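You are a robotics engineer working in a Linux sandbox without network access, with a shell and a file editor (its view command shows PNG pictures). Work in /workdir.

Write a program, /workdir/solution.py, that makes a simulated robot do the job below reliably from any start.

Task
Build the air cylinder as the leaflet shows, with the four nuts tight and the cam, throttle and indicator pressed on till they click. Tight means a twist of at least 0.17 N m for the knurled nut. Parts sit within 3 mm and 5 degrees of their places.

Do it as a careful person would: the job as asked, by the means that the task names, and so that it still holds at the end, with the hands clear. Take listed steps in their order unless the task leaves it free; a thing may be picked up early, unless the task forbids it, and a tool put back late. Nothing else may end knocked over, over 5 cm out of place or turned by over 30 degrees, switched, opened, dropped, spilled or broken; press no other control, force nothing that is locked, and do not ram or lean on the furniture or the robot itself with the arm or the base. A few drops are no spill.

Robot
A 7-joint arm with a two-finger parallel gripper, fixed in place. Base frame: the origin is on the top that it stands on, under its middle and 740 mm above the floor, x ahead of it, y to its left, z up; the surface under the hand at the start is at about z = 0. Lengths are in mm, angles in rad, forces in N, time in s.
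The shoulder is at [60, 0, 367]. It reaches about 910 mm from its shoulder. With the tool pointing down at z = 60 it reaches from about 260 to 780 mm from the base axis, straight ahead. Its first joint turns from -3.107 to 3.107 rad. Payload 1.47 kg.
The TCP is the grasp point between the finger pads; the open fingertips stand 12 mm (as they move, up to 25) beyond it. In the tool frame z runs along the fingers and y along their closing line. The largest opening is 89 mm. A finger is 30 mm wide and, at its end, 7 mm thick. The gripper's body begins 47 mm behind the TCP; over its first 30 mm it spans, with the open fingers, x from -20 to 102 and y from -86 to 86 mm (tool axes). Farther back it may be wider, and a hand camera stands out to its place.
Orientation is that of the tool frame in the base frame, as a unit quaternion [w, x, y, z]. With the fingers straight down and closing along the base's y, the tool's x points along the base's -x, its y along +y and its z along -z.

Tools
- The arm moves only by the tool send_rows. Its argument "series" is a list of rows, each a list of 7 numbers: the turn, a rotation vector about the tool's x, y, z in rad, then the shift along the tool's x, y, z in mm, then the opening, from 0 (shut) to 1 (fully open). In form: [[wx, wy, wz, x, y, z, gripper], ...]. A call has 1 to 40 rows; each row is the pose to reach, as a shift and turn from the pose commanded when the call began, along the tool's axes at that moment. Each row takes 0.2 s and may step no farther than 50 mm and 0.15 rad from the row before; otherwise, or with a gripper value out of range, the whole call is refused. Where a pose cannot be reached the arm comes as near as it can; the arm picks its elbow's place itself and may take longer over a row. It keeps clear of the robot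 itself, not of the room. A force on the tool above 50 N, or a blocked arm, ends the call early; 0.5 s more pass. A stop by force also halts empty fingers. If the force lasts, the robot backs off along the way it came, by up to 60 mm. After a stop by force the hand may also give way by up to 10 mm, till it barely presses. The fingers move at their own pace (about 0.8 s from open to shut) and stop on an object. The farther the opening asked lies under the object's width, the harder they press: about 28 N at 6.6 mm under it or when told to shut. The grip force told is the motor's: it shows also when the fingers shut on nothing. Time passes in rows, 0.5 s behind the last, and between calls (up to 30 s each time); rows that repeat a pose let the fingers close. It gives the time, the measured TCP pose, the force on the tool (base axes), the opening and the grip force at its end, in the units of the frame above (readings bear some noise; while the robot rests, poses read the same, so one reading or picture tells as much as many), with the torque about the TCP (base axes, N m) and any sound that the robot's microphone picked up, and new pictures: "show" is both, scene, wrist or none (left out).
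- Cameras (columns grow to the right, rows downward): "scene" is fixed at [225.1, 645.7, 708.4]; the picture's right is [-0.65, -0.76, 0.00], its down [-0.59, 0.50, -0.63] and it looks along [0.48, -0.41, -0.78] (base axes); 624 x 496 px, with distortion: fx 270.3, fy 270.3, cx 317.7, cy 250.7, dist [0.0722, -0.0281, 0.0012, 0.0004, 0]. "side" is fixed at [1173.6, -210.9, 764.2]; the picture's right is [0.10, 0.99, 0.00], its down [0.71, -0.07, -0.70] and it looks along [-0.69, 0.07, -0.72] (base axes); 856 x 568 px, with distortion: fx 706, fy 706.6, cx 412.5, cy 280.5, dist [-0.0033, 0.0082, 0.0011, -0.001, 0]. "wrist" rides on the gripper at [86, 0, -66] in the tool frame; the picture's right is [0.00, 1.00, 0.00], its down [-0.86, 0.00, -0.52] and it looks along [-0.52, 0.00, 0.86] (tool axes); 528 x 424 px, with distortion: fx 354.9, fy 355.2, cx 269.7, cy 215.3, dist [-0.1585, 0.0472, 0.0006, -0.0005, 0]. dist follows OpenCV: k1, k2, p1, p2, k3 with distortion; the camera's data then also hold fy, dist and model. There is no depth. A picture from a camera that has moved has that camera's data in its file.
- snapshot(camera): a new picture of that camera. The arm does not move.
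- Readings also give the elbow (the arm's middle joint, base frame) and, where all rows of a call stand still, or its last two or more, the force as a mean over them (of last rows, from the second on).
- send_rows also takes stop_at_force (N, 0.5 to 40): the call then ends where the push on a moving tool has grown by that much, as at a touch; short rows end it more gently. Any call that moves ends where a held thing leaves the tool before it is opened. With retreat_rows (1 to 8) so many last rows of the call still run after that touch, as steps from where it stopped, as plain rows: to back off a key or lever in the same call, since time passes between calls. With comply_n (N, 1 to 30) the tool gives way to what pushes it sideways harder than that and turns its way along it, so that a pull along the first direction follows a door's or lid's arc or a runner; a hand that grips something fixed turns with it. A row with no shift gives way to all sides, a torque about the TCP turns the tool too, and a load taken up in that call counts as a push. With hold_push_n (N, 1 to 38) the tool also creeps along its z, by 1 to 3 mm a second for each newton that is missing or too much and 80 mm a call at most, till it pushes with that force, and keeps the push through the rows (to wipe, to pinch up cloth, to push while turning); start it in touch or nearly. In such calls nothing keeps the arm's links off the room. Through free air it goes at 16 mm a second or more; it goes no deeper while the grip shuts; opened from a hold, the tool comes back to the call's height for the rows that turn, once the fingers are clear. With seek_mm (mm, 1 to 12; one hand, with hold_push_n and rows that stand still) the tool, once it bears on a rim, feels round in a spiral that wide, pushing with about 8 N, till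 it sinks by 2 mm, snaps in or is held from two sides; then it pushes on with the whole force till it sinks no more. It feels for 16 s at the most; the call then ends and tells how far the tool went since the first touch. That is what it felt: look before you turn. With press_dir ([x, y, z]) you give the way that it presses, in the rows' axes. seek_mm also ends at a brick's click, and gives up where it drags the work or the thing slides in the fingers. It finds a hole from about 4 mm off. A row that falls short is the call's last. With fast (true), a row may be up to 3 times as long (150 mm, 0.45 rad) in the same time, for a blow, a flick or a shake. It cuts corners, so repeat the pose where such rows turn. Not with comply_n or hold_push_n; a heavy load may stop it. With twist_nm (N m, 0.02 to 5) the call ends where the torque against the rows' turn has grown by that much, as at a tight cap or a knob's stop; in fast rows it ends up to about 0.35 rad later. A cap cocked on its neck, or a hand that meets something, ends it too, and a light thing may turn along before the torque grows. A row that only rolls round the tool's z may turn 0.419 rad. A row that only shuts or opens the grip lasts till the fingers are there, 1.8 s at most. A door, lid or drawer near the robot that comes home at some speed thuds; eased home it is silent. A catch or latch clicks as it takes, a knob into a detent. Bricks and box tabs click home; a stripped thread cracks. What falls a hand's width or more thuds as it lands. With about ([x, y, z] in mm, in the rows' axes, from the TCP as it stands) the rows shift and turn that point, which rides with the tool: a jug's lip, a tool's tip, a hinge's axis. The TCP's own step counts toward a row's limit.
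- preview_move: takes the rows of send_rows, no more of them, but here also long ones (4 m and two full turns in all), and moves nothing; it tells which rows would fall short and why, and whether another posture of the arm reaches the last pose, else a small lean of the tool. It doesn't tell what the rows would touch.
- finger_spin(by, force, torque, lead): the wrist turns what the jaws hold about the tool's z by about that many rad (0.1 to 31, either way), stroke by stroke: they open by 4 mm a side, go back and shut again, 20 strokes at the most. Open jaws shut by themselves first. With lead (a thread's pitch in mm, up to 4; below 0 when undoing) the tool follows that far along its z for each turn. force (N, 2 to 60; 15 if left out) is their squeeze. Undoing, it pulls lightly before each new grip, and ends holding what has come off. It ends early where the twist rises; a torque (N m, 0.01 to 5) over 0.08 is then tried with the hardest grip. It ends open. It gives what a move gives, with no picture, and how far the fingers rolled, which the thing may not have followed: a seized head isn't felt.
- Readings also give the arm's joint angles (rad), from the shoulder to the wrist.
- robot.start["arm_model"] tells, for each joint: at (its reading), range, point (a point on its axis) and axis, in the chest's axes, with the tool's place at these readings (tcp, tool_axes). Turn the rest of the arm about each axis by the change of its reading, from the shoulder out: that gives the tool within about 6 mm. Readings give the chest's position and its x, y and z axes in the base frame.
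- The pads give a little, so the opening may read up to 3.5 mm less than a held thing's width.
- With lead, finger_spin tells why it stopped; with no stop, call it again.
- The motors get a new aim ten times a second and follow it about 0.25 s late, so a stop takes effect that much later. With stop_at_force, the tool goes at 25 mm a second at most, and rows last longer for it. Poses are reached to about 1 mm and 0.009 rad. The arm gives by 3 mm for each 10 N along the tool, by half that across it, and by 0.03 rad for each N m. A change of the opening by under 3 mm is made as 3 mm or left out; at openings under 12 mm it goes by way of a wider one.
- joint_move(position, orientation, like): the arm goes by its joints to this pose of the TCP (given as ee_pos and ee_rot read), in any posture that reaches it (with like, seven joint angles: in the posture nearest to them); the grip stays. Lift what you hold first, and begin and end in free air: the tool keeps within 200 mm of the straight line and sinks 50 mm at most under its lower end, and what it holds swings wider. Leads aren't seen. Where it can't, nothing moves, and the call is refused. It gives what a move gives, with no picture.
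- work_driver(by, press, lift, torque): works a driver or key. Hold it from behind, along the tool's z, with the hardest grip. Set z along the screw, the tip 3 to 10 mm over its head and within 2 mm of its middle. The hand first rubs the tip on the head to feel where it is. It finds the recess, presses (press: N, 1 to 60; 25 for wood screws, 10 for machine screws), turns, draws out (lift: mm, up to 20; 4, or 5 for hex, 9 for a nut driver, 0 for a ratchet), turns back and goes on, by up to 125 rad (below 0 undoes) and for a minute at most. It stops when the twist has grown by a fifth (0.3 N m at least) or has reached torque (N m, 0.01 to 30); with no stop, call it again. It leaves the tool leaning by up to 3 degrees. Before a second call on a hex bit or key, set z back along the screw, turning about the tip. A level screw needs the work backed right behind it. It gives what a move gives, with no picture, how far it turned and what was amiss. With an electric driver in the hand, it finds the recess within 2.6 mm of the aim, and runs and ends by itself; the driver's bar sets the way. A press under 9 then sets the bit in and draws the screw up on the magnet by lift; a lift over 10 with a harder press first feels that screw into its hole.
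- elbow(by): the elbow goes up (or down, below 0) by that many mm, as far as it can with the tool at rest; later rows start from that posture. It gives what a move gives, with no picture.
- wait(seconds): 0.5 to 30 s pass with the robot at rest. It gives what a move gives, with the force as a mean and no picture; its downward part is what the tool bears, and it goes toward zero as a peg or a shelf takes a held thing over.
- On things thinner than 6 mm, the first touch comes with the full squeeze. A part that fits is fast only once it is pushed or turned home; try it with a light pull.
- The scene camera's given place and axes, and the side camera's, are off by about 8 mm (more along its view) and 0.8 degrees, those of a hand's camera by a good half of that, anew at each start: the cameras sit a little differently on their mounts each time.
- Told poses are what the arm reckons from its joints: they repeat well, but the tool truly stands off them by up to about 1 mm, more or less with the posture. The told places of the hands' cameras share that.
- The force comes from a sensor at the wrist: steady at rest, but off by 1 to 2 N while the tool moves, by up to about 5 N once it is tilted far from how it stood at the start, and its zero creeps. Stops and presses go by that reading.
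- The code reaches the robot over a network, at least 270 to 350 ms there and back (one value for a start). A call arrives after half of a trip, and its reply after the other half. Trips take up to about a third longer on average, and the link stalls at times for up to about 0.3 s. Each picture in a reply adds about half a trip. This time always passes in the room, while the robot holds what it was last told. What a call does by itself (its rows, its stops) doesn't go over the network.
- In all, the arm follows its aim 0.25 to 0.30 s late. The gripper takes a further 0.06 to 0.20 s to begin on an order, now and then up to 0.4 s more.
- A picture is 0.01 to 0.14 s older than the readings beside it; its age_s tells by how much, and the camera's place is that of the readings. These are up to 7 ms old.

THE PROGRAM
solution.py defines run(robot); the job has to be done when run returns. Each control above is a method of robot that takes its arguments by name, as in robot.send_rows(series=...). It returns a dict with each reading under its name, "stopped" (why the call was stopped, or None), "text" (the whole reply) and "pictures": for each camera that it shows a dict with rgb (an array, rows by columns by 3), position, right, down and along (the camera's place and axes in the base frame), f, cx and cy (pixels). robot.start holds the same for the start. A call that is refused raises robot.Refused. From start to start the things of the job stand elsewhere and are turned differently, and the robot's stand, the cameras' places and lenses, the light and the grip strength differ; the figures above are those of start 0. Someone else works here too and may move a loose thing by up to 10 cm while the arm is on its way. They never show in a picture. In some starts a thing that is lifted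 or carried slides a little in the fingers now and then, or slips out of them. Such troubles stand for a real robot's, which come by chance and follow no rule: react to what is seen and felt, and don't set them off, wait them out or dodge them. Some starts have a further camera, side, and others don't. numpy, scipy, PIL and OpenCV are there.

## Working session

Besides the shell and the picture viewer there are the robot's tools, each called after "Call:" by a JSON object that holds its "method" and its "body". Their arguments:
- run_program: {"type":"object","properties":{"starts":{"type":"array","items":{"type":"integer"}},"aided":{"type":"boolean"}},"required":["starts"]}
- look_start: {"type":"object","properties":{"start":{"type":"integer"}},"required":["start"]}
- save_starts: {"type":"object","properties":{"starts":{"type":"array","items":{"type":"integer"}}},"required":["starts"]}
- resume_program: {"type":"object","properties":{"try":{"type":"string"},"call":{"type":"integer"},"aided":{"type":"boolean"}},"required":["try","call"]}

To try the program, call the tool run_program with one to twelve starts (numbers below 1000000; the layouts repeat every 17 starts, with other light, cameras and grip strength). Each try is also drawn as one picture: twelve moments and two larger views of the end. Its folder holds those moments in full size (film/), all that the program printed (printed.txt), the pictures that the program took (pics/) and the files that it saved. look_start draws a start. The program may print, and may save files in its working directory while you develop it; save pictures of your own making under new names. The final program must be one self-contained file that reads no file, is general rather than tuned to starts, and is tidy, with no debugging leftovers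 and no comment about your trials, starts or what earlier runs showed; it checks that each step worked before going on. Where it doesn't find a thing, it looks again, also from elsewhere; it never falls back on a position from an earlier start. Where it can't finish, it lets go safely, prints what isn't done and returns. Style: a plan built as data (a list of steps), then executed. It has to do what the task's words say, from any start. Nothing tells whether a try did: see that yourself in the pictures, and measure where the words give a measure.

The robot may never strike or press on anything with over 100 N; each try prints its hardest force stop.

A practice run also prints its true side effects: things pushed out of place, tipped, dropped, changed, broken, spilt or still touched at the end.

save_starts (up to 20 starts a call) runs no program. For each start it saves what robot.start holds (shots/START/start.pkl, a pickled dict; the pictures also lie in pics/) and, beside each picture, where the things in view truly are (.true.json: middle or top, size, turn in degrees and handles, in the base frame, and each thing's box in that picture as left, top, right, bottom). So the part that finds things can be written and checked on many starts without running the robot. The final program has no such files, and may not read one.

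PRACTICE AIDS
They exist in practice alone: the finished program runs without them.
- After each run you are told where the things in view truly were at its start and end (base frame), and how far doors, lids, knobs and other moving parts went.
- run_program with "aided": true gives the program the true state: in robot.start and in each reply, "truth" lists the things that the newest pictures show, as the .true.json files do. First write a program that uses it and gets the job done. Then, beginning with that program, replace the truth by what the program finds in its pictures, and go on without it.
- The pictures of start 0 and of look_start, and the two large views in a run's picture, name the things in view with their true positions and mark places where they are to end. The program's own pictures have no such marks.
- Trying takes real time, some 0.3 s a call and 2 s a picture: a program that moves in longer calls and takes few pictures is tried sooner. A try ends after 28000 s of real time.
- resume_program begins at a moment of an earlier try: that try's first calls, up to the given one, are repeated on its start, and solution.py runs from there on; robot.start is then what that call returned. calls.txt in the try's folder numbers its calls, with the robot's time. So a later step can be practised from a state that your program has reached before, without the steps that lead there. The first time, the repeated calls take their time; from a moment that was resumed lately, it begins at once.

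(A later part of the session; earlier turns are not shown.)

Call:
{"method": "run_program", "body": {"starts": [238,239,241,243,244,245,246,247,248,249,252,254], "aided": true}}

```text
start 238: the program ran to its end; ended at 2275 s after 965 calls; force stops 0; side effects: none; picture: runs/026_start238/film.png
truly, at the start (base frame, mm): cylinder base middle [489.0, -360.0, 63.0], turned 133.0 degrees; cylinder barrel middle [678.0, -519.0, 35.0], turned -114.0 degrees; piston middle [350.0, -295.0, 64.0], turned -42.0 degrees; stop sleeve middle [628.0, -200.0, 10.0], turned -99.0 degrees; return spring middle [615.0, -293.0, 22.0], turned -82.0 degrees; front cap middle [726.0, -375.0, 18.0], turned 68.0 degrees; guide bush middle [568.0, -479.0, 12.0], turned -132.0 degrees; knurled nut middle [453.0, -139.0, 9.0], turned -21.0 degrees; knurled nut middle [231.0, 64.0, 9.0], turned -161.0 degrees; knurled nut middle [347.0, 47.0, 9.0], turned -86.0 degrees; knurled nut middle [363.0, -8.0, 9.0], turned 138.0 degrees; trip cam middle [291.0, -176.0, 12.0], turned 5.0 degrees; air throttle middle [434.0, -5.0, 9.0], turned -28.0 degrees; pressure indicator middle [384.0, -103.0, 8.0], turned -105.0 degrees; leaflet middle [246.0, -436.0, 133.0], turned 145.0 degrees; fitting holder middle [258.0, -95.0, 9.0], turned 135.0 degrees
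truly, at the end (base frame, mm): cylinder base middle [488.0, -360.0, 63.0], turned 132.0 degrees; cylinder barrel middle [476.0, -370.0, 65.0], turned -122.0 degrees; piston middle [476.0, -369.0, 99.0], turned -44.0 degrees; stop sleeve middle [476.0, -370.0, 61.0], turned 54.0 degrees; return spring middle [476.0, -369.0, 73.0], turned 119.0 degrees; front cap middle [476.0, -370.0, 113.0], turned 42.0 degrees; guide bush middle [476.0, -370.0, 128.0], turned -101.0 degrees; knurled nut middle [475.0, -409.0, 127.0], turned -37.0 degrees; knurled nut middle [516.0, -372.0, 127.0], turned -96.0 degrees; knurled nut middle [437.0, -368.0, 127.0], turned -96.0 degrees; knurled nut middle [478.0, -330.0, 127.0], turned -60.0 degrees; trip cam middle [476.0, -369.0, 165.0], turned -47.0 degrees; air throttle middle [537.0, -345.0, 56.0], turned 169.0 degrees; pressure indicator middle [508.0, -312.0, 53.0], turned 10.0 degrees; leaflet middle [246.0, -436.0, 133.0], turned 145.0 degrees; fitting holder middle [258.0, -95.0, 9.0], turned 135.0 degrees
[89 t=206 rt=176 cpu=21] TROUBLE the sleeve slipped out
[168 t=394 rt=325 cpu=34] TROUBLE the spring slipped out
[237 t=544 rt=429 cpu=42] TROUBLE the nut slipped out
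[340 t=794 rt=632 cpu=76] TROUBLE the nut cannot be taken up rightly
[382 t=887 rt=713 cpu=78] TROUBLE the nut slipped out
[444 t=1028 rt=818 cpu=85] TROUBLE the nut slipped out
[572 t=1321 rt=1035 cpu=108] TROUBLE the nut slipped out
[685 t=1610 rt=1247 cpu=142] TROUBLE the nut cannot be taken up rightly
[726 t=1702 rt=1328 cpu=144] TROUBLE the bush slipped out
[806 t=1919 rt=1555 cpu=164] TROUBLE the bush does not go in
[841 t=1996 rt=1600 cpu=166] TROUBLE the cam slipped out
[885 t=2089 rt=1662 cpu=171] TROUBLE the throttle slipped out
[930 t=2191 rt=1723 cpu=175] TROUBLE the indicator slipped out
The air cylinder is built.
calls 965 t 2274 rt 1768

start 239: the program ran to its end; ended at 1633 s after 743 calls; force stops 0; side effects: none; picture: runs/026_start239/film.png
truly, at the start (base frame, mm): cylinder base middle [484.0, 331.0, 63.0], turned -173.0 degrees; cylinder barrel middle [709.0, 207.0, 35.0], turned 38.0 degrees; piston middle [426.0, 22.0, 64.0], turned 56.0 degrees; stop sleeve middle [663.0, 282.0, 10.0], turned -167.0 degrees; return spring middle [623.0, 104.0, 22.0], turned 78.0 degrees; front cap middle [418.0, 190.0, 18.0], turned -77.0 degrees; guide bush middle [557.0, 130.0, 12.0], turned -129.0 degrees; knurled nut middle [258.0, 239.0, 9.0], turned 65.0 degrees; knurled nut middle [391.0, 352.0, 9.0], turned -97.0 degrees; knurled nut middle [278.0, 183.0, 9.0], turned 89.0 degrees; knurled nut middle [505.0, 24.0, 9.0], turned 126.0 degrees; trip cam middle [298.0, 63.0, 12.0], turned 79.0 degrees; air throttle middle [232.0, 312.0, 9.0], turned -39.0 degrees; pressure indicator middle [351.0, 315.0, 8.0], turned -95.0 degrees; fitting holder middle [200.0, 115.0, 9.0], turned 180.0 degrees
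truly, at the end (base frame, mm): cylinder base middle [486.0, 329.0, 63.0], turned -175.0 degrees; cylinder barrel middle [487.0, 314.0, 65.0], turned 11.0 degrees; piston middle [487.0, 314.0, 99.0], turned 56.0 degrees; stop sleeve middle [487.0, 314.0, 61.0], turned -180.0 degrees; return spring middle [488.0, 314.0, 73.0], turned 74.0 degrees; front cap middle [487.0, 314.0, 113.0], turned -175.0 degrees; guide bush middle [487.0, 314.0, 128.0], turned 67.0 degrees; knurled nut middle [457.0, 339.0, 127.0], turned -163.0 degrees; knurled nut middle [517.0, 288.0, 127.0], turned 77.0 degrees; knurled nut middle [461.0, 284.0, 127.0], turned -135.0 degrees; knurled nut middle [512.0, 344.0, 127.0], turned -142.0 degrees; trip cam middle [487.0, 314.0, 165.0], turned 69.0 degrees; air throttle middle [504.0, 377.0, 56.0], turned 117.0 degrees; pressure indicator middle [460.0, 374.0, 53.0], turned -82.0 degrees; fitting holder middle [200.0, 115.0, 9.0], turned 180.0 degrees
[41 t=98 rt=87 cpu=18] TROUBLE the barrel slipped out
[97 t=218 rt=187 cpu=25] TROUBLE the piston slipped out
[134 t=293 rt=247 cpu=28] TROUBLE the sleeve slipped out
[171 t=372 rt=306 cpu=33] TROUBLE the spring slipped out
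[209 t=454 rt=367 cpu=36] TROUBLE the cap slipped out
[260 t=558 rt=444 cpu=44] TROUBLE the nut slipped out
[326 t=713 rt=575 cpu=50] TROUBLE the nut slipped out
[414 t=912 rt=737 cpu=66] TROUBLE the nut slipped out
[466 t=1018 rt=831 cpu=73] TROUBLE the nut slipped out
[547 t=1203 rt=975 cpu=85] TROUBLE the bush slipped out
[600 t=1313 rt=1048 cpu=89] TROUBLE the cam slipped out
[645 t=1408 rt=1113 cpu=92] TROUBLE the throttle slipped out
[694 t=1514 rt=1189 cpu=98] TROUBLE the indicator slipped out
The air cylinder is built.
calls 743 t 1632 rt 1283

start 241: the program ran to its end; ended at 1638 s after 730 calls; force stops 0; side effects: none; picture: runs/026_start241/film.png
truly, at the start (base frame, mm): cylinder base middle [321.0, -223.0, 63.0], turned 158.0 degrees; cylinder barrel middle [486.0, -72.0, 35.0], turned 53.0 degrees; piston middle [553.0, -436.0, 64.0], turned -69.0 degrees; stop sleeve middle [602.0, -397.0, 10.0], turned 4.0 degrees; return spring middle [456.0, -273.0, 22.0], turned 143.0 degrees; front cap middle [674.0, -328.0, 18.0], turned 17.0 degrees; guide bush middle [508.0, -251.0, 12.0], turned -154.0 degrees; knurled nut middle [626.0, -198.0, 9.0], turned 26.0 degrees; knurled nut middle [298.0, -72.0, 9.0], turned -40.0 degrees; knurled nut middle [532.0, -123.0, 9.0], turned -6.0 degrees; knurled nut middle [431.0, -12.0, 9.0], turned 65.0 degrees; trip cam middle [148.0, -138.0, 12.0], turned -153.0 degrees; air throttle middle [241.0, 29.0, 9.0], turned 129.0 degrees; pressure indicator middle [381.0, -87.0, 8.0], turned 43.0 degrees; leaflet middle [144.0, -395.0, 133.0], turned 134.0 degrees; fitting holder middle [187.0, -95.0, 9.0], turned 135.0 degrees
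truly, at the end (base frame, mm): cylinder base middle [320.0, -223.0, 63.0], turned 158.0 degrees; cylinder barrel middle [315.0, -237.0, 65.0], turned -62.0 degrees; piston middle [315.0, -237.0, 99.0], turned -49.0 degrees; stop sleeve middle [315.0, -237.0, 61.0], turned 43.0 degrees; return spring middle [316.0, -237.0, 73.0], turned 172.0 degrees; front cap middle [315.0, -237.0, 113.0], turned -22.0 degrees; guide bush middle [315.0, -238.0, 128.0], turned 174.0 degrees; knurled nut middle [351.0, -221.0, 127.0], turned 177.0 degrees; knurled nut middle [331.0, -273.0, 127.0], turned -162.0 degrees; knurled nut middle [299.0, -200.0, 127.0], turned 138.0 degrees; knurled nut middle [279.0, -252.0, 127.0], turned 127.0 degrees; trip cam middle [315.0, -237.0, 165.0], turned -74.0 degrees; air throttle middle [358.0, -187.0, 56.0], turned 28.0 degrees; pressure indicator middle [317.0, -171.0, 53.0], turned 58.0 degrees; fitting holder middle [187.0, -95.0, 9.0], turned 135.0 degrees; leaflet middle [144.0, -395.0, 133.0], turned 134.0 degrees
[39 t=99 rt=98 cpu=20] TROUBLE the barrel slipped out
[115 t=259 rt=232 cpu=28] TROUBLE the sleeve slipped out
[152 t=338 rt=293 cpu=33] TROUBLE the spring slipped out
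[221 t=490 rt=411 cpu=43] TROUBLE the nut slipped out
[309 t=698 rt=570 cpu=62] TROUBLE the nut slipped out
[357 t=799 rt=653 cpu=67] TROUBLE the nut slipped out
[418 t=926 rt=748 cpu=74] TROUBLE the nut slipped out
[465 t=1025 rt=831 cpu=79] TROUBLE the bush slipped out
[555 t=1238 rt=986 cpu=92] TROUBLE the cam slipped out
[634 t=1408 rt=1115 cpu=104] TROUBLE the throttle slipped out
[694 t=1548 rt=1220 cpu=109] TROUBLE the indicator slipped out
The air cylinder is built.
calls 730 t 1637 rt 1295

start 243: the program ran to its end; ended at 1990 s after 915 calls; force stops 0; side effects: none; picture: runs/026_start243/film.png
truly, at the start (base frame, mm): cylinder base middle [428.0, -255.0, 63.0], turned 59.0 degrees; cylinder barrel middle [740.0, -285.0, 35.0], turned 150.0 degrees; piston middle [513.0, -432.0, 64.0], turned -30.0 degrees; stop sleeve middle [443.0, -418.0, 10.0], turned -43.0 degrees; return spring middle [263.0, -315.0, 22.0], turned -167.0 degrees; front cap middle [584.0, -324.0, 18.0], turned 72.0 degrees; guide bush middle [330.0, -173.0, 12.0], turned -53.0 degrees; knurled nut middle [228.0, 8.0, 9.0], turned -65.0 degrees; knurled nut middle [382.0, -99.0, 9.0], turned -127.0 degrees; knurled nut middle [409.0, 2.0, 9.0], turned 124.0 degrees; knurled nut middle [552.0, -124.0, 9.0], turned -78.0 degrees; trip cam middle [519.0, -174.0, 12.0], turned -167.0 degrees; air throttle middle [348.0, -38.0, 9.0], turned -82.0 degrees; pressure indicator middle [162.0, 18.0, 8.0], turned 136.0 degrees; fitting holder middle [187.0, -95.0, 9.0], turned 135.0 degrees; leaflet middle [164.0, -440.0, 133.0], turned 132.0 degrees
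truly, at the end (base frame, mm): cylinder base middle [424.0, -256.0, 63.0], turned 56.0 degrees; cylinder barrel middle [412.0, -248.0, 65.0], turned 141.0 degrees; piston middle [412.0, -248.0, 99.0], turned -19.0 degrees; stop sleeve middle [412.0, -248.0, 61.0], turned -39.0 degrees; return spring middle [412.0, -248.0, 73.0], turned -78.0 degrees; front cap middle [412.0, -248.0, 113.0], turned 56.0 degrees; guide bush middle [412.0, -248.0, 128.0], turned 138.0 degrees; knurled nut middle [419.0, -287.0, 127.0], turned 7.0 degrees; knurled nut middle [333.0, -346.0, 11.0], turned -126.0 degrees; knurled nut middle [404.0, -209.0, 127.0], turned -116.0 degrees; knurled nut middle [450.0, -240.0, 127.0], turned -8.0 degrees; trip cam middle [412.0, -248.0, 165.0], turned 122.0 degrees; air throttle middle [451.0, -301.0, 56.0], turned -95.0 degrees; pressure indicator middle [161.0, 36.0, 8.0], turned -108.0 degrees; fitting holder middle [187.0, -95.0, 9.0], turned 135.0 degrees
[90 t=193 rt=181 cpu=20] TROUBLE the sleeve slipped out
[127 t=269 rt=250 cpu=25] TROUBLE the spring slipped out
[197 t=423 rt=367 cpu=35] TROUBLE the cap slipped out
[238 t=520 rt=452 cpu=41] TROUBLE the nut slipped out
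[273 t=594 rt=520 cpu=58] TROUBLE there is no way to take the nut
[374 t=825 rt=705 cpu=89] TROUBLE the nut cannot be taken up rightly
Gave up on 'screw on: nut': the nut cannot be taken up rightly.
[389 t=852 rt=722 cpu=89] TROUBLE the nut slipped out
[459 t=989 rt=844 cpu=99] TROUBLE the nut slipped out
[543 t=1181 rt=997 cpu=112] TROUBLE the nut slipped out
[623 t=1365 rt=1141 cpu=123] TROUBLE the bush slipped out
[695 t=1523 rt=1297 cpu=135] TROUBLE the cam slipped out
[797 t=1744 rt=1526 cpu=147] TROUBLE the throttle slipped out
[866 t=1901 rt=1642 cpu=161] TROUBLE there is no way to take the indicator
[888 t=1938 rt=1670 cpu=167] TROUBLE there is no way to take the indicator
[911 t=1984 rt=1696 cpu=170] TROUBLE the indicator slipped out
Gave up on 'press on: indicator': the indicator slipped out.
Not done: screw on: nut; press on: indicator
calls 915 t 1989 rt 1697

start 244: the program ran to its end; ended at 3976 s after 1539 calls; force stops 0; side effects: cy nut on the floor; picture: runs/026_start244/film.png
truly, at the start (base frame, mm): cylinder base middle [483.0, 248.0, 63.0], turned -6.0 degrees; cylinder barrel middle [736.0, 109.0, 35.0], turned -53.0 degrees; piston middle [641.0, 211.0, 64.0], turned -49.0 degrees; stop sleeve middle [636.0, -38.0, 10.0], turned -152.0 degrees; return spring middle [826.0, 294.0, 22.0], turned -164.0 degrees; front cap middle [798.0, 11.0, 18.0], turned -20.0 degrees; guide bush middle [604.0, 329.0, 12.0], turned -104.0 degrees; knurled nut middle [637.0, 155.0, 9.0], turned 172.0 degrees; knurled nut middle [382.0, 131.0, 9.0], turned 121.0 degrees; knurled nut middle [365.0, 62.0, 9.0], turned 160.0 degrees; knurled nut middle [462.0, 119.0, 9.0], turned -36.0 degrees; trip cam middle [396.0, 8.0, 12.0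], turned -116.0 degrees; air throttle middle [220.0, 245.0, 9.0], turned -82.0 degrees; pressure indicator middle [314.0, 275.0, 8.0], turned -82.0 degrees; fitting holder middle [250.0, 65.0, 9.0], turned -180.0 degrees
truly, at the end (base frame, mm): cylinder base middle [482.0, 251.0, 63.0], turned -3.0 degrees; cylinder barrel middle [483.0, 265.0, 65.0], turned -66.0 degrees; piston middle [483.0, 265.0, 99.0], turned -148.0 degrees; stop sleeve middle [483.0, 265.0, 61.0], turned -157.0 degrees; return spring middle [483.0, 265.0, 73.0], turned 162.0 degrees; front cap middle [483.0, 265.0, 113.0], turned -4.0 degrees; guide bush middle [604.0, 329.0, 12.0], turned -104.0 degrees; knurled nut middle [457.0, 295.0, 127.0], turned -56.0 degrees; knurled nut middle [356.0, 1934.0, -729.0], turned 114.0 degrees; knurled nut middle [365.0, 62.0, 9.0], turned 160.0 degrees; knurled nut middle [502.0, 24.0, 11.0], turned 64.0 degrees; trip cam middle [396.0, 8.0, 12.0], turned -116.0 degrees; air throttle middle [1.0, 132.0, 9.0], turned 28.0 degrees; pressure indicator middle [314.0, 275.0, 8.0], turned -82.0 degrees; fitting holder middle [250.0, 65.0, 9.0], turned -180.0 degrees; leaflet middle [419.0, -196.0, 133.0], turned -179.0 degrees
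[58 t=131 rt=118 cpu=20] TROUBLE the piston slipped out
[123 t=267 rt=236 cpu=30] TROUBLE the sleeve slipped out
[176 t=376 rt=326 cpu=38] TROUBLE the spring slipped out
[261 t=552 rt=455 cpu=43] TROUBLE the nut slipped out
[295 t=636 rt=522 cpu=58] TROUBLE the nut slipped out
[450 t=1032 rt=825 cpu=102] TROUBLE the nut is nowhere to be seen
[817 t=2015 rt=1511 cpu=220] TROUBLE the nut is nowhere to be seen
[1060 t=2675 rt=1875 cpu=297] TROUBLE the camera did not get to its viewpoint
Gave up on 'screw on: nut': the camera did not get to its viewpoint.
[1227 t=3121 rt=2131 cpu=352] TROUBLE the nut is nowhere to be seen
[1304 t=3310 rt=2230 cpu=368] TROUBLE the nut is nowhere to be seen
[1461 t=3708 rt=2469 cpu=411] TROUBLE the nut is nowhere to be seen
Gave up on 'screw on: nut': the nut is nowhere to be seen.
[1530 t=3881 rt=2589 cpu=453] TROUBLE the nut is nowhere to be seen
[1532 t=3908 rt=2739 cpu=593] TROUBLE the base is not to be seen
[1534 t=3940 rt=2927 cpu=770] TROUBLE the base is not to be seen
Gave up on 'screw on: nut': the base is not to be seen.
[1539 t=3976 rt=3456 cpu=1286] TROUBLE the bush is nowhere to be seen
Traceback (most recent call last):
  File "solution.py", line 1937, in run
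    try: _run(ROBOT)
         ~~~~^^^^^^^
  File "solution.py", line 1870, in run
    trouble = job.perform(step)
  File "solution.py", line 1967, in perform
    trouble = _perform(self, step)
  File "solution.py", line 1817, in perform
    self.recover(step)
    ~~~~~~~~~~~~^^^^^^
  File "solution.py", line 1800, in recover
    self.clear_hand()
    ~~~~~~~~~~~~~~~^^
  File "solution.py", line 1795, in clear_hand
    self.let_go(8)
    ~~~~~~~~~~~^^^
  File "solution.py", line 1661, in let_go
    self.arm.jaws(self.arm.gap + spare)
    ~~~~~~~~~~~~~^^^^^^^^^^^^^^^^^^^^^^
  File "solution.py", line 871, in jaws
    self.follow([self.aim] * 2, opening)
    ~~~~~~~~~~~^^^^^^^^^^^^^^^^^^^^^^^^^
  File "solution.py", line 850, in follow
    self.command(self.robot.send_rows, series=[self.row(pose) for pose in some], **options)
    ~~~~~~~~~~~~^^^^^^^^^^^^^^^^^^^^^^^^^^^^^^^^^^^^^^^^^^^^^^^^^^^^^^^^^^^^^^^^^^^^^^^^^^^
  File "solution.py", line 836, in command
    self.read(control(**arguments))
              ~~~~~~~^^^^^^^^^^^^^
  File "solution.py", line 1905, in call
    if _tm.time() - s.t0 > LIMIT_S or s.n > LIMIT_CALLS: raise Watchdog()
                                                         ^^^^^^^^^^^^^^^^
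<run_path>.Watchdog
calls 1539 t 3976 rt 3456

start 245: the program ran to its end; ended at 1545 s after 685 calls; force stops 0; side effects: none; picture: runs/026_start245/film.png
truly, at the start (base frame, mm): cylinder base middle [367.0, -292.0, 63.0], turned 135.0 degrees; cylinder barrel middle [437.0, -371.0, 35.0], turned 53.0 degrees; piston middle [505.0, -332.0, 64.0], turned 54.0 degrees; stop sleeve middle [363.0, -133.0, 10.0], turned 149.0 degrees; return spring middle [211.0, -329.0, 22.0], turned 172.0 degrees; front cap middle [692.0, -533.0, 18.0], turned 157.0 degrees; guide bush middle [452.0, -436.0, 12.0], turned -91.0 degrees; knurled nut middle [535.0, -230.0, 9.0], turned -53.0 degrees; knurled nut middle [443.0, -149.0, 9.0], turned -7.0 degrees; knurled nut middle [201.0, -144.0, 9.0], turned -2.0 degrees; knurled nut middle [353.0, -38.0, 9.0], turned -168.0 degrees; trip cam middle [217.0, -15.0, 12.0], turned 176.0 degrees; air throttle middle [300.0, -172.0, 9.0], turned -31.0 degrees; pressure indicator middle [318.0, -102.0, 8.0], turned 63.0 degrees; fitting holder middle [152.0, -201.0, 9.0], turned 135.0 degrees; leaflet middle [188.0, -594.0, 133.0], turned 140.0 degrees
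truly, at the end (base frame, mm): cylinder base middle [365.0, -293.0, 63.0], turned 133.0 degrees; cylinder barrel middle [354.0, -303.0, 65.0], turned 38.0 degrees; piston middle [354.0, -303.0, 99.0], turned 44.0 degrees; stop sleeve middle [353.0, -303.0, 61.0], turned -12.0 degrees; return spring middle [355.0, -304.0, 73.0], turned -153.0 degrees; front cap middle [354.0, -302.0, 113.0], turned 133.0 degrees; guide bush middle [354.0, -303.0, 128.0], turned 132.0 degrees; knurled nut middle [399.0, -259.0, 41.0], turned -145.0 degrees; knurled nut middle [352.0, -343.0, 127.0], turned 115.0 degrees; knurled nut middle [314.0, -301.0, 127.0], turned -179.0 degrees; knurled nut middle [393.0, -305.0, 127.0], turned -71.0 degrees; trip cam middle [354.0, -303.0, 165.0], turned 153.0 degrees; air throttle middle [414.0, -277.0, 56.0], turned 78.0 degrees; pressure indicator middle [384.0, -245.0, 53.0], turned 52.0 degrees; fitting holder middle [152.0, -201.0, 9.0], turned 135.0 degrees; leaflet middle [188.0, -594.0, 133.0], turned 140.0 degrees
[41 t=106 rt=136 cpu=23] TROUBLE the barrel slipped out
[111 t=265 rt=257 cpu=30] TROUBLE the sleeve slipped out
[179 t=423 rt=380 cpu=43] TROUBLE the spring slipped out
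[286 t=674 rt=565 cpu=58] TROUBLE the nut slipped out
[334 t=784 rt=662 cpu=63] TROUBLE the nut slipped out
[355 t=824 rt=696 cpu=73] TROUBLE there is no way to take the nut
[372 t=861 rt=730 cpu=83] TROUBLE there is no way to take the nut
Gave up on 'screw on: nut': there is no way to take the nut.
[387 t=894 rt=754 cpu=84] TROUBLE the nut slipped out
[447 t=1025 rt=856 cpu=89] TROUBLE the nut slipped out
[493 t=1121 rt=930 cpu=93] TROUBLE the bush slipped out
[538 t=1209 rt=997 cpu=100] TROUBLE the cam slipped out
[599 t=1338 rt=1088 cpu=105] TROUBLE the throttle slipped out
[647 t=1453 rt=1178 cpu=110] TROUBLE the indicator slipped out
Not done: screw on: nut
calls 685 t 1544 rt 1247

start 246: the program ran to its end; ended at 1745 s after 759 calls; force stops 0; side effects: none; picture: runs/026_start246/film.png
truly, at the start (base frame, mm): cylinder base middle [472.0, 34.0, 63.0], turned 176.0 degrees; cylinder barrel middle [777.0, -19.0, 35.0], turned 66.0 degrees; piston middle [645.0, 170.0, 64.0], turned 124.0 degrees; stop sleeve middle [745.0, -107.0, 10.0], turned 0.0 degrees; return spring middle [542.0, -85.0, 22.0], turned -154.0 degrees; front cap middle [842.0, 169.0, 18.0], turned -93.0 degrees; guide bush middle [594.0, 79.0, 12.0], turned 74.0 degrees; knurled nut middle [516.0, 226.0, 9.0], turned 23.0 degrees; knurled nut middle [370.0, 18.0, 9.0], turned -151.0 degrees; knurled nut middle [459.0, 160.0, 9.0], turned 7.0 degrees; knurled nut middle [583.0, 36.0, 9.0], turned 34.0 degrees; trip cam middle [296.0, 182.0, 12.0], turned 138.0 degrees; air throttle middle [240.0, 205.0, 9.0], turned -158.0 degrees; pressure indicator middle [354.0, -72.0, 8.0], turned 137.0 degrees; fitting holder middle [250.0, -35.0, 9.0], turned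 180.0 degrees
truly, at the end (base frame, mm): cylinder base middle [472.0, 34.0, 63.0], turned 176.0 degrees; cylinder barrel middle [472.0, 19.0, 65.0], turned 63.0 degrees; piston middle [472.0, 19.0, 99.0], turned 26.0 degrees; stop sleeve middle [472.0, 19.0, 61.0], turned -6.0 degrees; return spring middle [473.0, 18.0, 73.0], turned -112.0 degrees; front cap middle [472.0, 19.0, 113.0], turned -94.0 degrees; guide bush middle [472.0, 19.0, 128.0], turned 106.0 degrees; knurled nut middle [501.0, 45.0, 127.0], turned 80.0 degrees; knurled nut middle [441.0, -7.0, 127.0], turned 138.0 degrees; knurled nut middle [445.0, 49.0, 127.0], turned 70.0 degrees; knurled nut middle [497.0, -11.0, 127.0], turned 156.0 degrees; trip cam middle [472.0, 19.0, 165.0], turned 78.0 degrees; air throttle middle [497.0, 79.0, 56.0], turned -166.0 degrees; pressure indicator middle [404.0, -143.0, 19.0], turned 45.0 degrees; leaflet middle [334.0, -247.0, 133.0], turned -176.0 degrees
[85 t=199 rt=236 cpu=45] TROUBLE the piston slipped out
[140 t=323 rt=328 cpu=52] TROUBLE the sleeve slipped out
[177 t=400 rt=383 cpu=56] TROUBLE the spring slipped out
[250 t=562 rt=502 cpu=63] TROUBLE the nut slipped out
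[288 t=657 rt=574 cpu=73] TROUBLE the nut slipped out
[338 t=768 rt=662 cpu=79] TROUBLE the nut slipped out
[410 t=924 rt=802 cpu=88] TROUBLE the nut slipped out
[457 t=1024 rt=891 cpu=94] TROUBLE the bush slipped out
[516 t=1151 rt=984 cpu=101] TROUBLE the cam slipped out
[573 t=1268 rt=1064 cpu=107] TROUBLE the throttle slipped out
[620 t=1380 rt=1141 cpu=111] TROUBLE the indicator slipped out
[678 t=1530 rt=1256 cpu=132] TROUBLE the camera did not get to its viewpoint
[755 t=1738 rt=1422 cpu=169] TROUBLE there is no way to take the indicator
Gave up on 'press on: indicator': there is no way to take the indicator.
Not done: press on: indicator
calls 759 t 1745 rt 1425

start 247: the program ran to its end; ended at 1428 s after 649 calls; force stops 0; side effects: none; picture: runs/026_start247/film.png
truly, at the start (base frame, mm): cylinder base middle [536.0, -134.0, 63.0], turned 111.0 degrees; cylinder barrel middle [799.0, -368.0, 35.0], turned -81.0 degrees; piston middle [507.0, -382.0, 64.0], turned -151.0 degrees; stop sleeve middle [685.0, -214.0, 10.0], turned -27.0 degrees; return spring middle [571.0, -272.0, 22.0], turned -28.0 degrees; front cap middle [790.0, -241.0, 18.0], turned -42.0 degrees; guide bush middle [613.0, -328.0, 12.0], turned -43.0 degrees; knurled nut middle [407.0, 5.0, 9.0], turned 154.0 degrees; knurled nut middle [460.0, -17.0, 9.0], turned -77.0 degrees; knurled nut middle [365.0, 97.0, 9.0], turned -133.0 degrees; knurled nut middle [343.0, 166.0, 9.0], turned -113.0 degrees; trip cam middle [531.0, 41.0, 12.0], turned -118.0 degrees; air throttle middle [370.0, -168.0, 9.0], turned -133.0 degrees; pressure indicator middle [467.0, -313.0, 8.0], turned 134.0 degrees; fitting holder middle [293.0, -60.0, 9.0], turned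 135.0 degrees
truly, at the end (base frame, mm): cylinder base middle [535.0, -135.0, 63.0], turned 111.0 degrees; cylinder barrel middle [521.0, -140.0, 65.0], turned -54.0 degrees; piston middle [522.0, -140.0, 99.0], turned -90.0 degrees; stop sleeve middle [522.0, -141.0, 61.0], turned 25.0 degrees; return spring middle [522.0, -139.0, 73.0], turned 39.0 degrees; front cap middle [522.0, -141.0, 113.0], turned 21.0 degrees; guide bush middle [522.0, -141.0, 128.0], turned 57.0 degrees; knurled nut middle [505.0, -176.0, 127.0], turned -88.0 degrees; knurled nut middle [537.0, -104.0, 127.0], turned 104.0 degrees; knurled nut middle [485.0, -124.0, 127.0], turned 32.0 degrees; knurled nut middle [557.0, -156.0, 127.0], turned 54.0 degrees; trip cam middle [522.0, -140.0, 165.0], turned -86.0 degrees; air throttle middle [587.0, -138.0, 56.0], turned 122.0 degrees; pressure indicator middle [571.0, -97.0, 53.0], turned 100.0 degrees; fitting holder middle [293.0, -60.0, 9.0], turned 135.0 degrees; leaflet middle [223.0, -363.0, 133.0], turned 129.0 degrees
[41 t=107 rt=133 cpu=24] TROUBLE the barrel slipped out
[113 t=256 rt=251 cpu=31] TROUBLE the sleeve slipped out
[150 t=332 rt=307 cpu=34] TROUBLE the spring slipped out
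[219 t=477 rt=418 cpu=42] TROUBLE the nut slipped out
[253 t=547 rt=478 cpu=48] TROUBLE the nut slipped out
[342 t=736 rt=641 cpu=57] TROUBLE the nut slipped out
[390 t=848 rt=743 cpu=63] TROUBLE the nut slipped out
[441 t=959 rt=836 cpu=67] TROUBLE the bush slipped out
[494 t=1072 rt=916 cpu=72] TROUBLE the cam slipped out
[538 t=1156 rt=984 cpu=77] TROUBLE the throttle slipped out
[600 t=1306 rt=1081 cpu=84] TROUBLE the indicator slipped out
The air cylinder is built.
calls 649 t 1428 rt 1177

start 248: the program ran to its end; ended at 1139 s after 527 calls; force stops 0; side effects: none; picture: runs/026_start248/film.png
truly, at the start (base frame, mm): cylinder base middle [332.0, -304.0, 63.0], turned -82.0 degrees; cylinder barrel middle [624.0, -478.0, 35.0], turned 108.0 degrees; piston middle [477.0, -439.0, 64.0], turned 14.0 degrees; stop sleeve middle [505.0, -495.0, 10.0], turned 58.0 degrees; return spring middle [588.0, -277.0, 22.0], turned -48.0 degrees; front cap middle [718.0, -406.0, 18.0], turned -110.0 degrees; guide bush middle [623.0, -571.0, 12.0], turned -14.0 degrees; knurled nut middle [274.0, -160.0, 9.0], turned -128.0 degrees; knurled nut middle [294.0, -99.0, 9.0], turned 118.0 degrees; knurled nut middle [351.0, -2.0, 9.0], turned -102.0 degrees; knurled nut middle [248.0, 11.0, 9.0], turned 84.0 degrees; trip cam middle [370.0, -144.0, 12.0], turned -158.0 degrees; air throttle middle [456.0, -240.0, 9.0], turned 144.0 degrees; pressure indicator middle [168.0, -234.0, 8.0], turned 81.0 degrees; leaflet middle [148.0, -464.0, 133.0], turned 135.0 degrees; fitting holder middle [187.0, -166.0, 9.0], turned 135.0 degrees
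truly, at the end (base frame, mm): cylinder base middle [332.0, -303.0, 63.0], turned -82.0 degrees; cylinder barrel middle [346.0, -301.0, 65.0], turned 65.0 degrees; piston middle [347.0, -301.0, 99.0], turned -36.0 degrees; stop sleeve middle [346.0, -301.0, 61.0], turned 51.0 degrees; return spring middle [349.0, -301.0, 73.0], turned -100.0 degrees; front cap middle [346.0, -301.0, 113.0], turned 98.0 degrees; guide bush middle [623.0, -571.0, 12.0], turned -14.0 degrees; knurled nut middle [371.0, -269.0, 127.0], turned 18.0 degrees; knurled nut middle [323.0, -333.0, 123.0], turned 14.0 degrees; knurled nut middle [351.0, 1.0, 9.0], turned -100.0 degrees; knurled nut middle [379.0, -325.0, 127.0], turned -133.0 degrees; trip cam middle [370.0, -144.0, 12.0], turned -158.0 degrees; air throttle middle [461.0, -245.0, 9.0], turned -123.0 degrees; pressure indicator middle [168.0, -234.0, 8.0], turned 81.0 degrees; leaflet middle [148.0, -464.0, 133.0], turned 135.0 degrees; fitting holder middle [187.0, -166.0, 9.0], turned 135.0 degrees
[72 t=156 rt=132 cpu=16] TROUBLE the piston slipped out
[109 t=230 rt=199 cpu=22] TROUBLE the sleeve slipped out
[150 t=316 rt=263 cpu=26] TROUBLE the spring slipped out
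[189 t=397 rt=324 cpu=31] TROUBLE the cap slipped out
[224 t=465 rt=371 cpu=35] TROUBLE the cap slipped out
[275 t=574 rt=450 cpu=43] TROUBLE the nut slipped out
[357 t=752 rt=600 cpu=55] TROUBLE the nut slipped out
[420 t=892 rt=704 cpu=70] TROUBLE there is no nut between the fingers
[425 t=903 rt=713 cpu=70] TROUBLE there is no nut between the fingers
Gave up on 'screw on: nut': there is no nut between the fingers.
[440 t=932 rt=729 cpu=71] TROUBLE the nut slipped out
Traceback (most recent call last):
  File "solution.py", line 1937, in run
    try: _run(ROBOT)
         ~~~~^^^^^^^
  File "solution.py", line 1870, in run
    trouble = job.perform(step)
  File "solution.py", line 1967, in perform
    trouble = _perform(self, step)
  File "solution.py", line 1818, in perform
    step.action(self, step)
    ~~~~~~~~~~~^^^^^^^^^^^^
  File "solution.py", line 1962, in screw_on
    if step not in self.table.built: self.bring(step)
                                     ~~~~~~~~~~^^^^^^
  File "solution.py", line 1646, in bring
    part = self.lookout.locate(step.name)
  File "solution.py", line 1411, in locate
    part = min((thing for thing in self.table.loose if thing.name == name),
ValueError: min() iterable argument is empty
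calls 527 t 1139 rt 904

start 249: the program ran to its end; ended at 2172 s after 955 calls; force stops 0; side effects: none; picture: runs/026_start249/film.png
truly, at the start (base frame, mm): cylinder base middle [612.0, 263.0, 63.0], turned 15.0 degrees; cylinder barrel middle [430.0, 352.0, 35.0], turned -56.0 degrees; piston middle [799.0, 51.0, 64.0], turned 176.0 degrees; stop sleeve middle [734.0, 400.0, 10.0], turned -141.0 degrees; return spring middle [667.0, 47.0, 22.0], turned 100.0 degrees; front cap middle [797.0, 294.0, 18.0], turned 15.0 degrees; guide bush middle [503.0, 114.0, 12.0], turned -27.0 degrees; knurled nut middle [434.0, 418.0, 9.0], turned -166.0 degrees; knurled nut middle [448.0, 231.0, 9.0], turned 38.0 degrees; knurled nut middle [191.0, 367.0, 9.0], turned 89.0 degrees; knurled nut middle [171.0, 187.0, 9.0], turned 134.0 degrees; trip cam middle [137.0, 251.0, 12.0], turned -47.0 degrees; air throttle middle [396.0, 228.0, 9.0], turned -85.0 degrees; pressure indicator middle [300.0, 392.0, 8.0], turned -73.0 degrees
truly, at the end (base frame, mm): cylinder base middle [612.0, 264.0, 63.0], turned 15.0 degrees; cylinder barrel middle [609.0, 278.0, 65.0], turned -95.0 degrees; piston middle [609.0, 278.0, 99.0], turned -173.0 degrees; stop sleeve middle [609.0, 278.0, 61.0], turned -173.0 degrees; return spring middle [608.0, 279.0, 73.0], turned 90.0 degrees; front cap middle [609.0, 278.0, 113.0], turned 15.0 degrees; guide bush middle [641.0, -4.0, 10.0], turned -157.0 degrees; knurled nut middle [643.0, 258.0, 127.0], turned -163.0 degrees; knurled nut middle [574.0, 298.0, 127.0], turned 10.0 degrees; knurled nut middle [628.0, 312.0, 127.0], turned 143.0 degrees; knurled nut middle [589.0, 244.0, 127.0], turned -126.0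 degrees; trip cam middle [609.0, 278.0, 165.0], turned -156.0 degrees; air throttle middle [603.0, 213.0, 56.0], turned -42.0 degrees; pressure indicator middle [646.0, 224.0, 53.0], turned 147.0 degrees; leaflet middle [377.0, -84.0, 133.0], turned 179.0 degrees; fitting holder middle [250.0, 165.0, 9.0], turned 180.0 degrees
[41 t=96 rt=109 cpu=16] TROUBLE the barrel slipped out
[125 t=267 rt=243 cpu=26] TROUBLE the sleeve slipped out
[162 t=345 rt=300 cpu=30] TROUBLE the spring slipped out
[232 t=493 rt=410 cpu=39] TROUBLE the cap slipped out
[283 t=600 rt=492 cpu=45] TROUBLE the nut slipped out
[371 t=802 rt=643 cpu=59] TROUBLE the nut slipped out
[445 t=969 rt=779 cpu=70] TROUBLE the nut slipped out
[511 t=1111 rt=888 cpu=74] TROUBLE the nut slipped out
[605 t=1336 rt=1065 cpu=96] TROUBLE the bush slipped out
[680 t=1530 rt=1220 cpu=137] TROUBLE there is no way to take the bush
[751 t=1690 rt=1331 cpu=151] TROUBLE there is no way to take the bush
Gave up on 'set in: bush': there is no way to take the bush.
[766 t=1724 rt=1351 cpu=153] TROUBLE the cam slipped out
[873 t=1975 rt=1532 cpu=180] TROUBLE the throttle slipped out
[919 t=2084 rt=1600 cpu=185] TROUBLE the indicator slipped out
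Not done: set in: bush
calls 955 t 2172 rt 1651

start 252: the program ran to its end; ended at 956 s after 429 calls; force stops 0; side effects: none; picture: runs/026_start252/film.png
truly, at the start (base frame, mm): cylinder base middle [538.0, 158.0, 63.0], turned -173.0 degrees; cylinder barrel middle [631.0, 305.0, 35.0], turned -65.0 degrees; piston middle [908.0, 207.0, 64.0], turned -17.0 degrees; stop sleeve middle [666.0, 124.0, 10.0], turned 28.0 degrees; return spring middle [774.0, 7.0, 22.0], turned -22.0 degrees; front cap middle [726.0, 233.0, 18.0], turned -96.0 degrees; guide bush middle [795.0, -55.0, 12.0], turned -24.0 degrees; knurled nut middle [199.0, 152.0, 9.0], turned -141.0 degrees; knurled nut middle [403.0, 136.0, 9.0], turned 105.0 degrees; knurled nut middle [335.0, 213.0, 9.0], turned -40.0 degrees; knurled nut middle [346.0, 319.0, 9.0], turned 62.0 degrees; trip cam middle [313.0, 124.0, 12.0], turned -156.0 degrees; air throttle middle [417.0, 202.0, 9.0], turned -147.0 degrees; pressure indicator middle [183.0, 231.0, 8.0], turned -167.0 degrees; fitting holder middle [250.0, 65.0, 9.0], turned -180.0 degrees
truly, at the end (base frame, mm): cylinder base middle [538.0, 157.0, 63.0], turned -173.0 degrees; cylinder barrel middle [541.0, 142.0, 65.0], turned -86.0 degrees; piston middle [541.0, 142.0, 99.0], turned -52.0 degrees; stop sleeve middle [541.0, 142.0, 61.0], turned 54.0 degrees; return spring middle [541.0, 142.0, 73.0], turned -70.0 degrees; front cap middle [540.0, 143.0, 113.0], turned -83.0 degrees; guide bush middle [795.0, -55.0, 12.0], turned -24.0 degrees; knurled nut middle [515.0, 111.0, 127.0], turned 25.0 degrees; knurled nut middle [571.0, 118.0, 123.0], turned 93.0 degrees; knurled nut middle [335.0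, 213.0, 9.0], turned -40.0 degrees; knurled nut middle [509.0, 167.0, 127.0], turned -113.0 degrees; trip cam middle [313.0, 124.0, 12.0], turned -156.0 degrees; air throttle middle [417.0, 202.0, 9.0], turned -147.0 degrees; pressure indicator middle [183.0, 231.0, 8.0], turned -167.0 degrees; leaflet middle [395.0, -141.0, 133.0], turned 165.0 degrees; fitting holder middle [250.0, 65.0, 9.0], turned -180.0 degrees
[91 t=211 rt=224 cpu=35] TROUBLE the sleeve slipped out
[128 t=288 rt=287 cpu=40] TROUBLE the spring slipped out
[201 t=440 rt=396 cpu=45] TROUBLE the nut slipped out
[247 t=543 rt=483 cpu=55] TROUBLE there is no nut between the fingers
[254 t=560 rt=496 cpu=55] TROUBLE there is no nut between the fingers
Gave up on 'screw on: nut': there is no nut between the fingers.
[269 t=588 rt=515 cpu=56] TROUBLE the nut slipped out
[333 t=731 rt=628 cpu=62] TROUBLE the nut slipped out
Traceback (most recent call last):
  File "solution.py", line 1937, in run
    try: _run(ROBOT)
         ~~~~^^^^^^^
  File "solution.py", line 1870, in run
    trouble = job.perform(step)
  File "solution.py", line 1967, in perform
    trouble = _perform(self, step)
  File "solution.py", line 1818, in perform
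    step.action(self, step)
    ~~~~~~~~~~~^^^^^^^^^^^^
  File "solution.py", line 1962, in screw_on
    if step not in self.table.built: self.bring(step)
                                     ~~~~~~~~~~^^^^^^
  File "solution.py", line 1646, in bring
    part = self.lookout.locate(step.name)
  File "solution.py", line 1411, in locate
    part = min((thing for thing in self.table.loose if thing.name == name),
ValueError: min() iterable argument is empty
calls 429 t 956 rt 819

start 254: the program ran to its end; ended at 1997 s after 837 calls; force stops 0; side effects: cy stop on the floor; picture: runs/026_start254/film.png
truly, at the start (base frame, mm): cylinder base middle [512.0, -274.0, 63.0], turned 50.0 degrees; cylinder barrel middle [439.0, -372.0, 35.0], turned -135.0 degrees; piston middle [652.0, -240.0, 64.0], turned -157.0 degrees; stop sleeve middle [496.0, -99.0, 10.0], turned 135.0 degrees; return spring middle [457.0, -143.0, 22.0], turned -25.0 degrees; front cap middle [552.0, -581.0, 18.0], turned -3.0 degrees; guide bush middle [703.0, -389.0, 12.0], turned 68.0 degrees; knurled nut middle [196.0, 71.0, 9.0], turned 27.0 degrees; knurled nut middle [264.0, -74.0, 9.0], turned 43.0 degrees; knurled nut middle [328.0, 22.0, 9.0], turned -112.0 degrees; knurled nut middle [385.0, -153.0, 9.0], turned 179.0 degrees; trip cam middle [347.0, -32.0, 12.0], turned -43.0 degrees; air throttle middle [290.0, -293.0, 9.0], turned 37.0 degrees; pressure indicator middle [283.0, -205.0, 8.0], turned 55.0 degrees; fitting holder middle [223.0, -131.0, 9.0], turned 135.0 degrees
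truly, at the end (base frame, mm): cylinder base middle [511.0, -272.0, 63.0], turned 52.0 degrees; cylinder barrel middle [499.0, -263.0, 65.0], turned -128.0 degrees; piston middle [500.0, -263.0, 99.0], turned -173.0 degrees; stop sleeve middle [198.0, 294.0, -730.0], turned -156.0 degrees; return spring middle [501.0, -264.0, 73.0], turned 34.0 degrees; front cap middle [500.0, -264.0, 113.0], turned 52.0 degrees; guide bush middle [500.0, -263.0, 128.0], turned 91.0 degrees; knurled nut middle [504.0, -302.0, 127.0], turned 92.0 degrees; knurled nut middle [539.0, -258.0, 127.0], turned -173.0 degrees; knurled nut middle [495.0, -223.0, 127.0], turned 120.0 degrees; knurled nut middle [460.0, -267.0, 127.0], turned -86.0 degrees; trip cam middle [500.0, -263.0, 165.0], turned -179.0 degrees; air throttle middle [535.0, -318.0, 56.0], turned -33.0 degrees; pressure indicator middle [562.0, -284.0, 53.0], turned 122.0 degrees; fitting holder middle [223.0, -131.0, 9.0], turned 135.0 degrees; leaflet middle [171.0, -455.0, 133.0], turned 133.0 degrees
[75 t=174 rt=182 cpu=21] TROUBLE the sleeve slipped out
[178 t=462 rt=414 cpu=68] TROUBLE the sleeve is nowhere to be seen
[281 t=750 rt=626 cpu=112] TROUBLE the sleeve is nowhere to be seen
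Gave up on 'set in: sleeve': the sleeve is nowhere to be seen.
[296 t=780 rt=644 cpu=112] TROUBLE the spring slipped out
[315 t=816 rt=671 cpu=116] TROUBLE the spring slipped out
[384 t=965 rt=778 cpu=122] TROUBLE the nut slipped out
[430 t=1063 rt=860 cpu=128] TROUBLE the nut slipped out
[476 t=1161 rt=935 cpu=133] TROUBLE the nut slipped out
[568 t=1383 rt=1113 cpu=151] TROUBLE the nut slipped out
[616 t=1487 rt=1204 cpu=154] TROUBLE the bush slipped out
[667 t=1590 rt=1284 cpu=159] TROUBLE the cam slipped out
[728 t=1726 rt=1387 cpu=166] TROUBLE the throttle slipped out
[791 t=1886 rt=1498 cpu=180] TROUBLE the indicator slipped out
Not done: set in: sleeve
calls 837 t 1996 rt 1560
```

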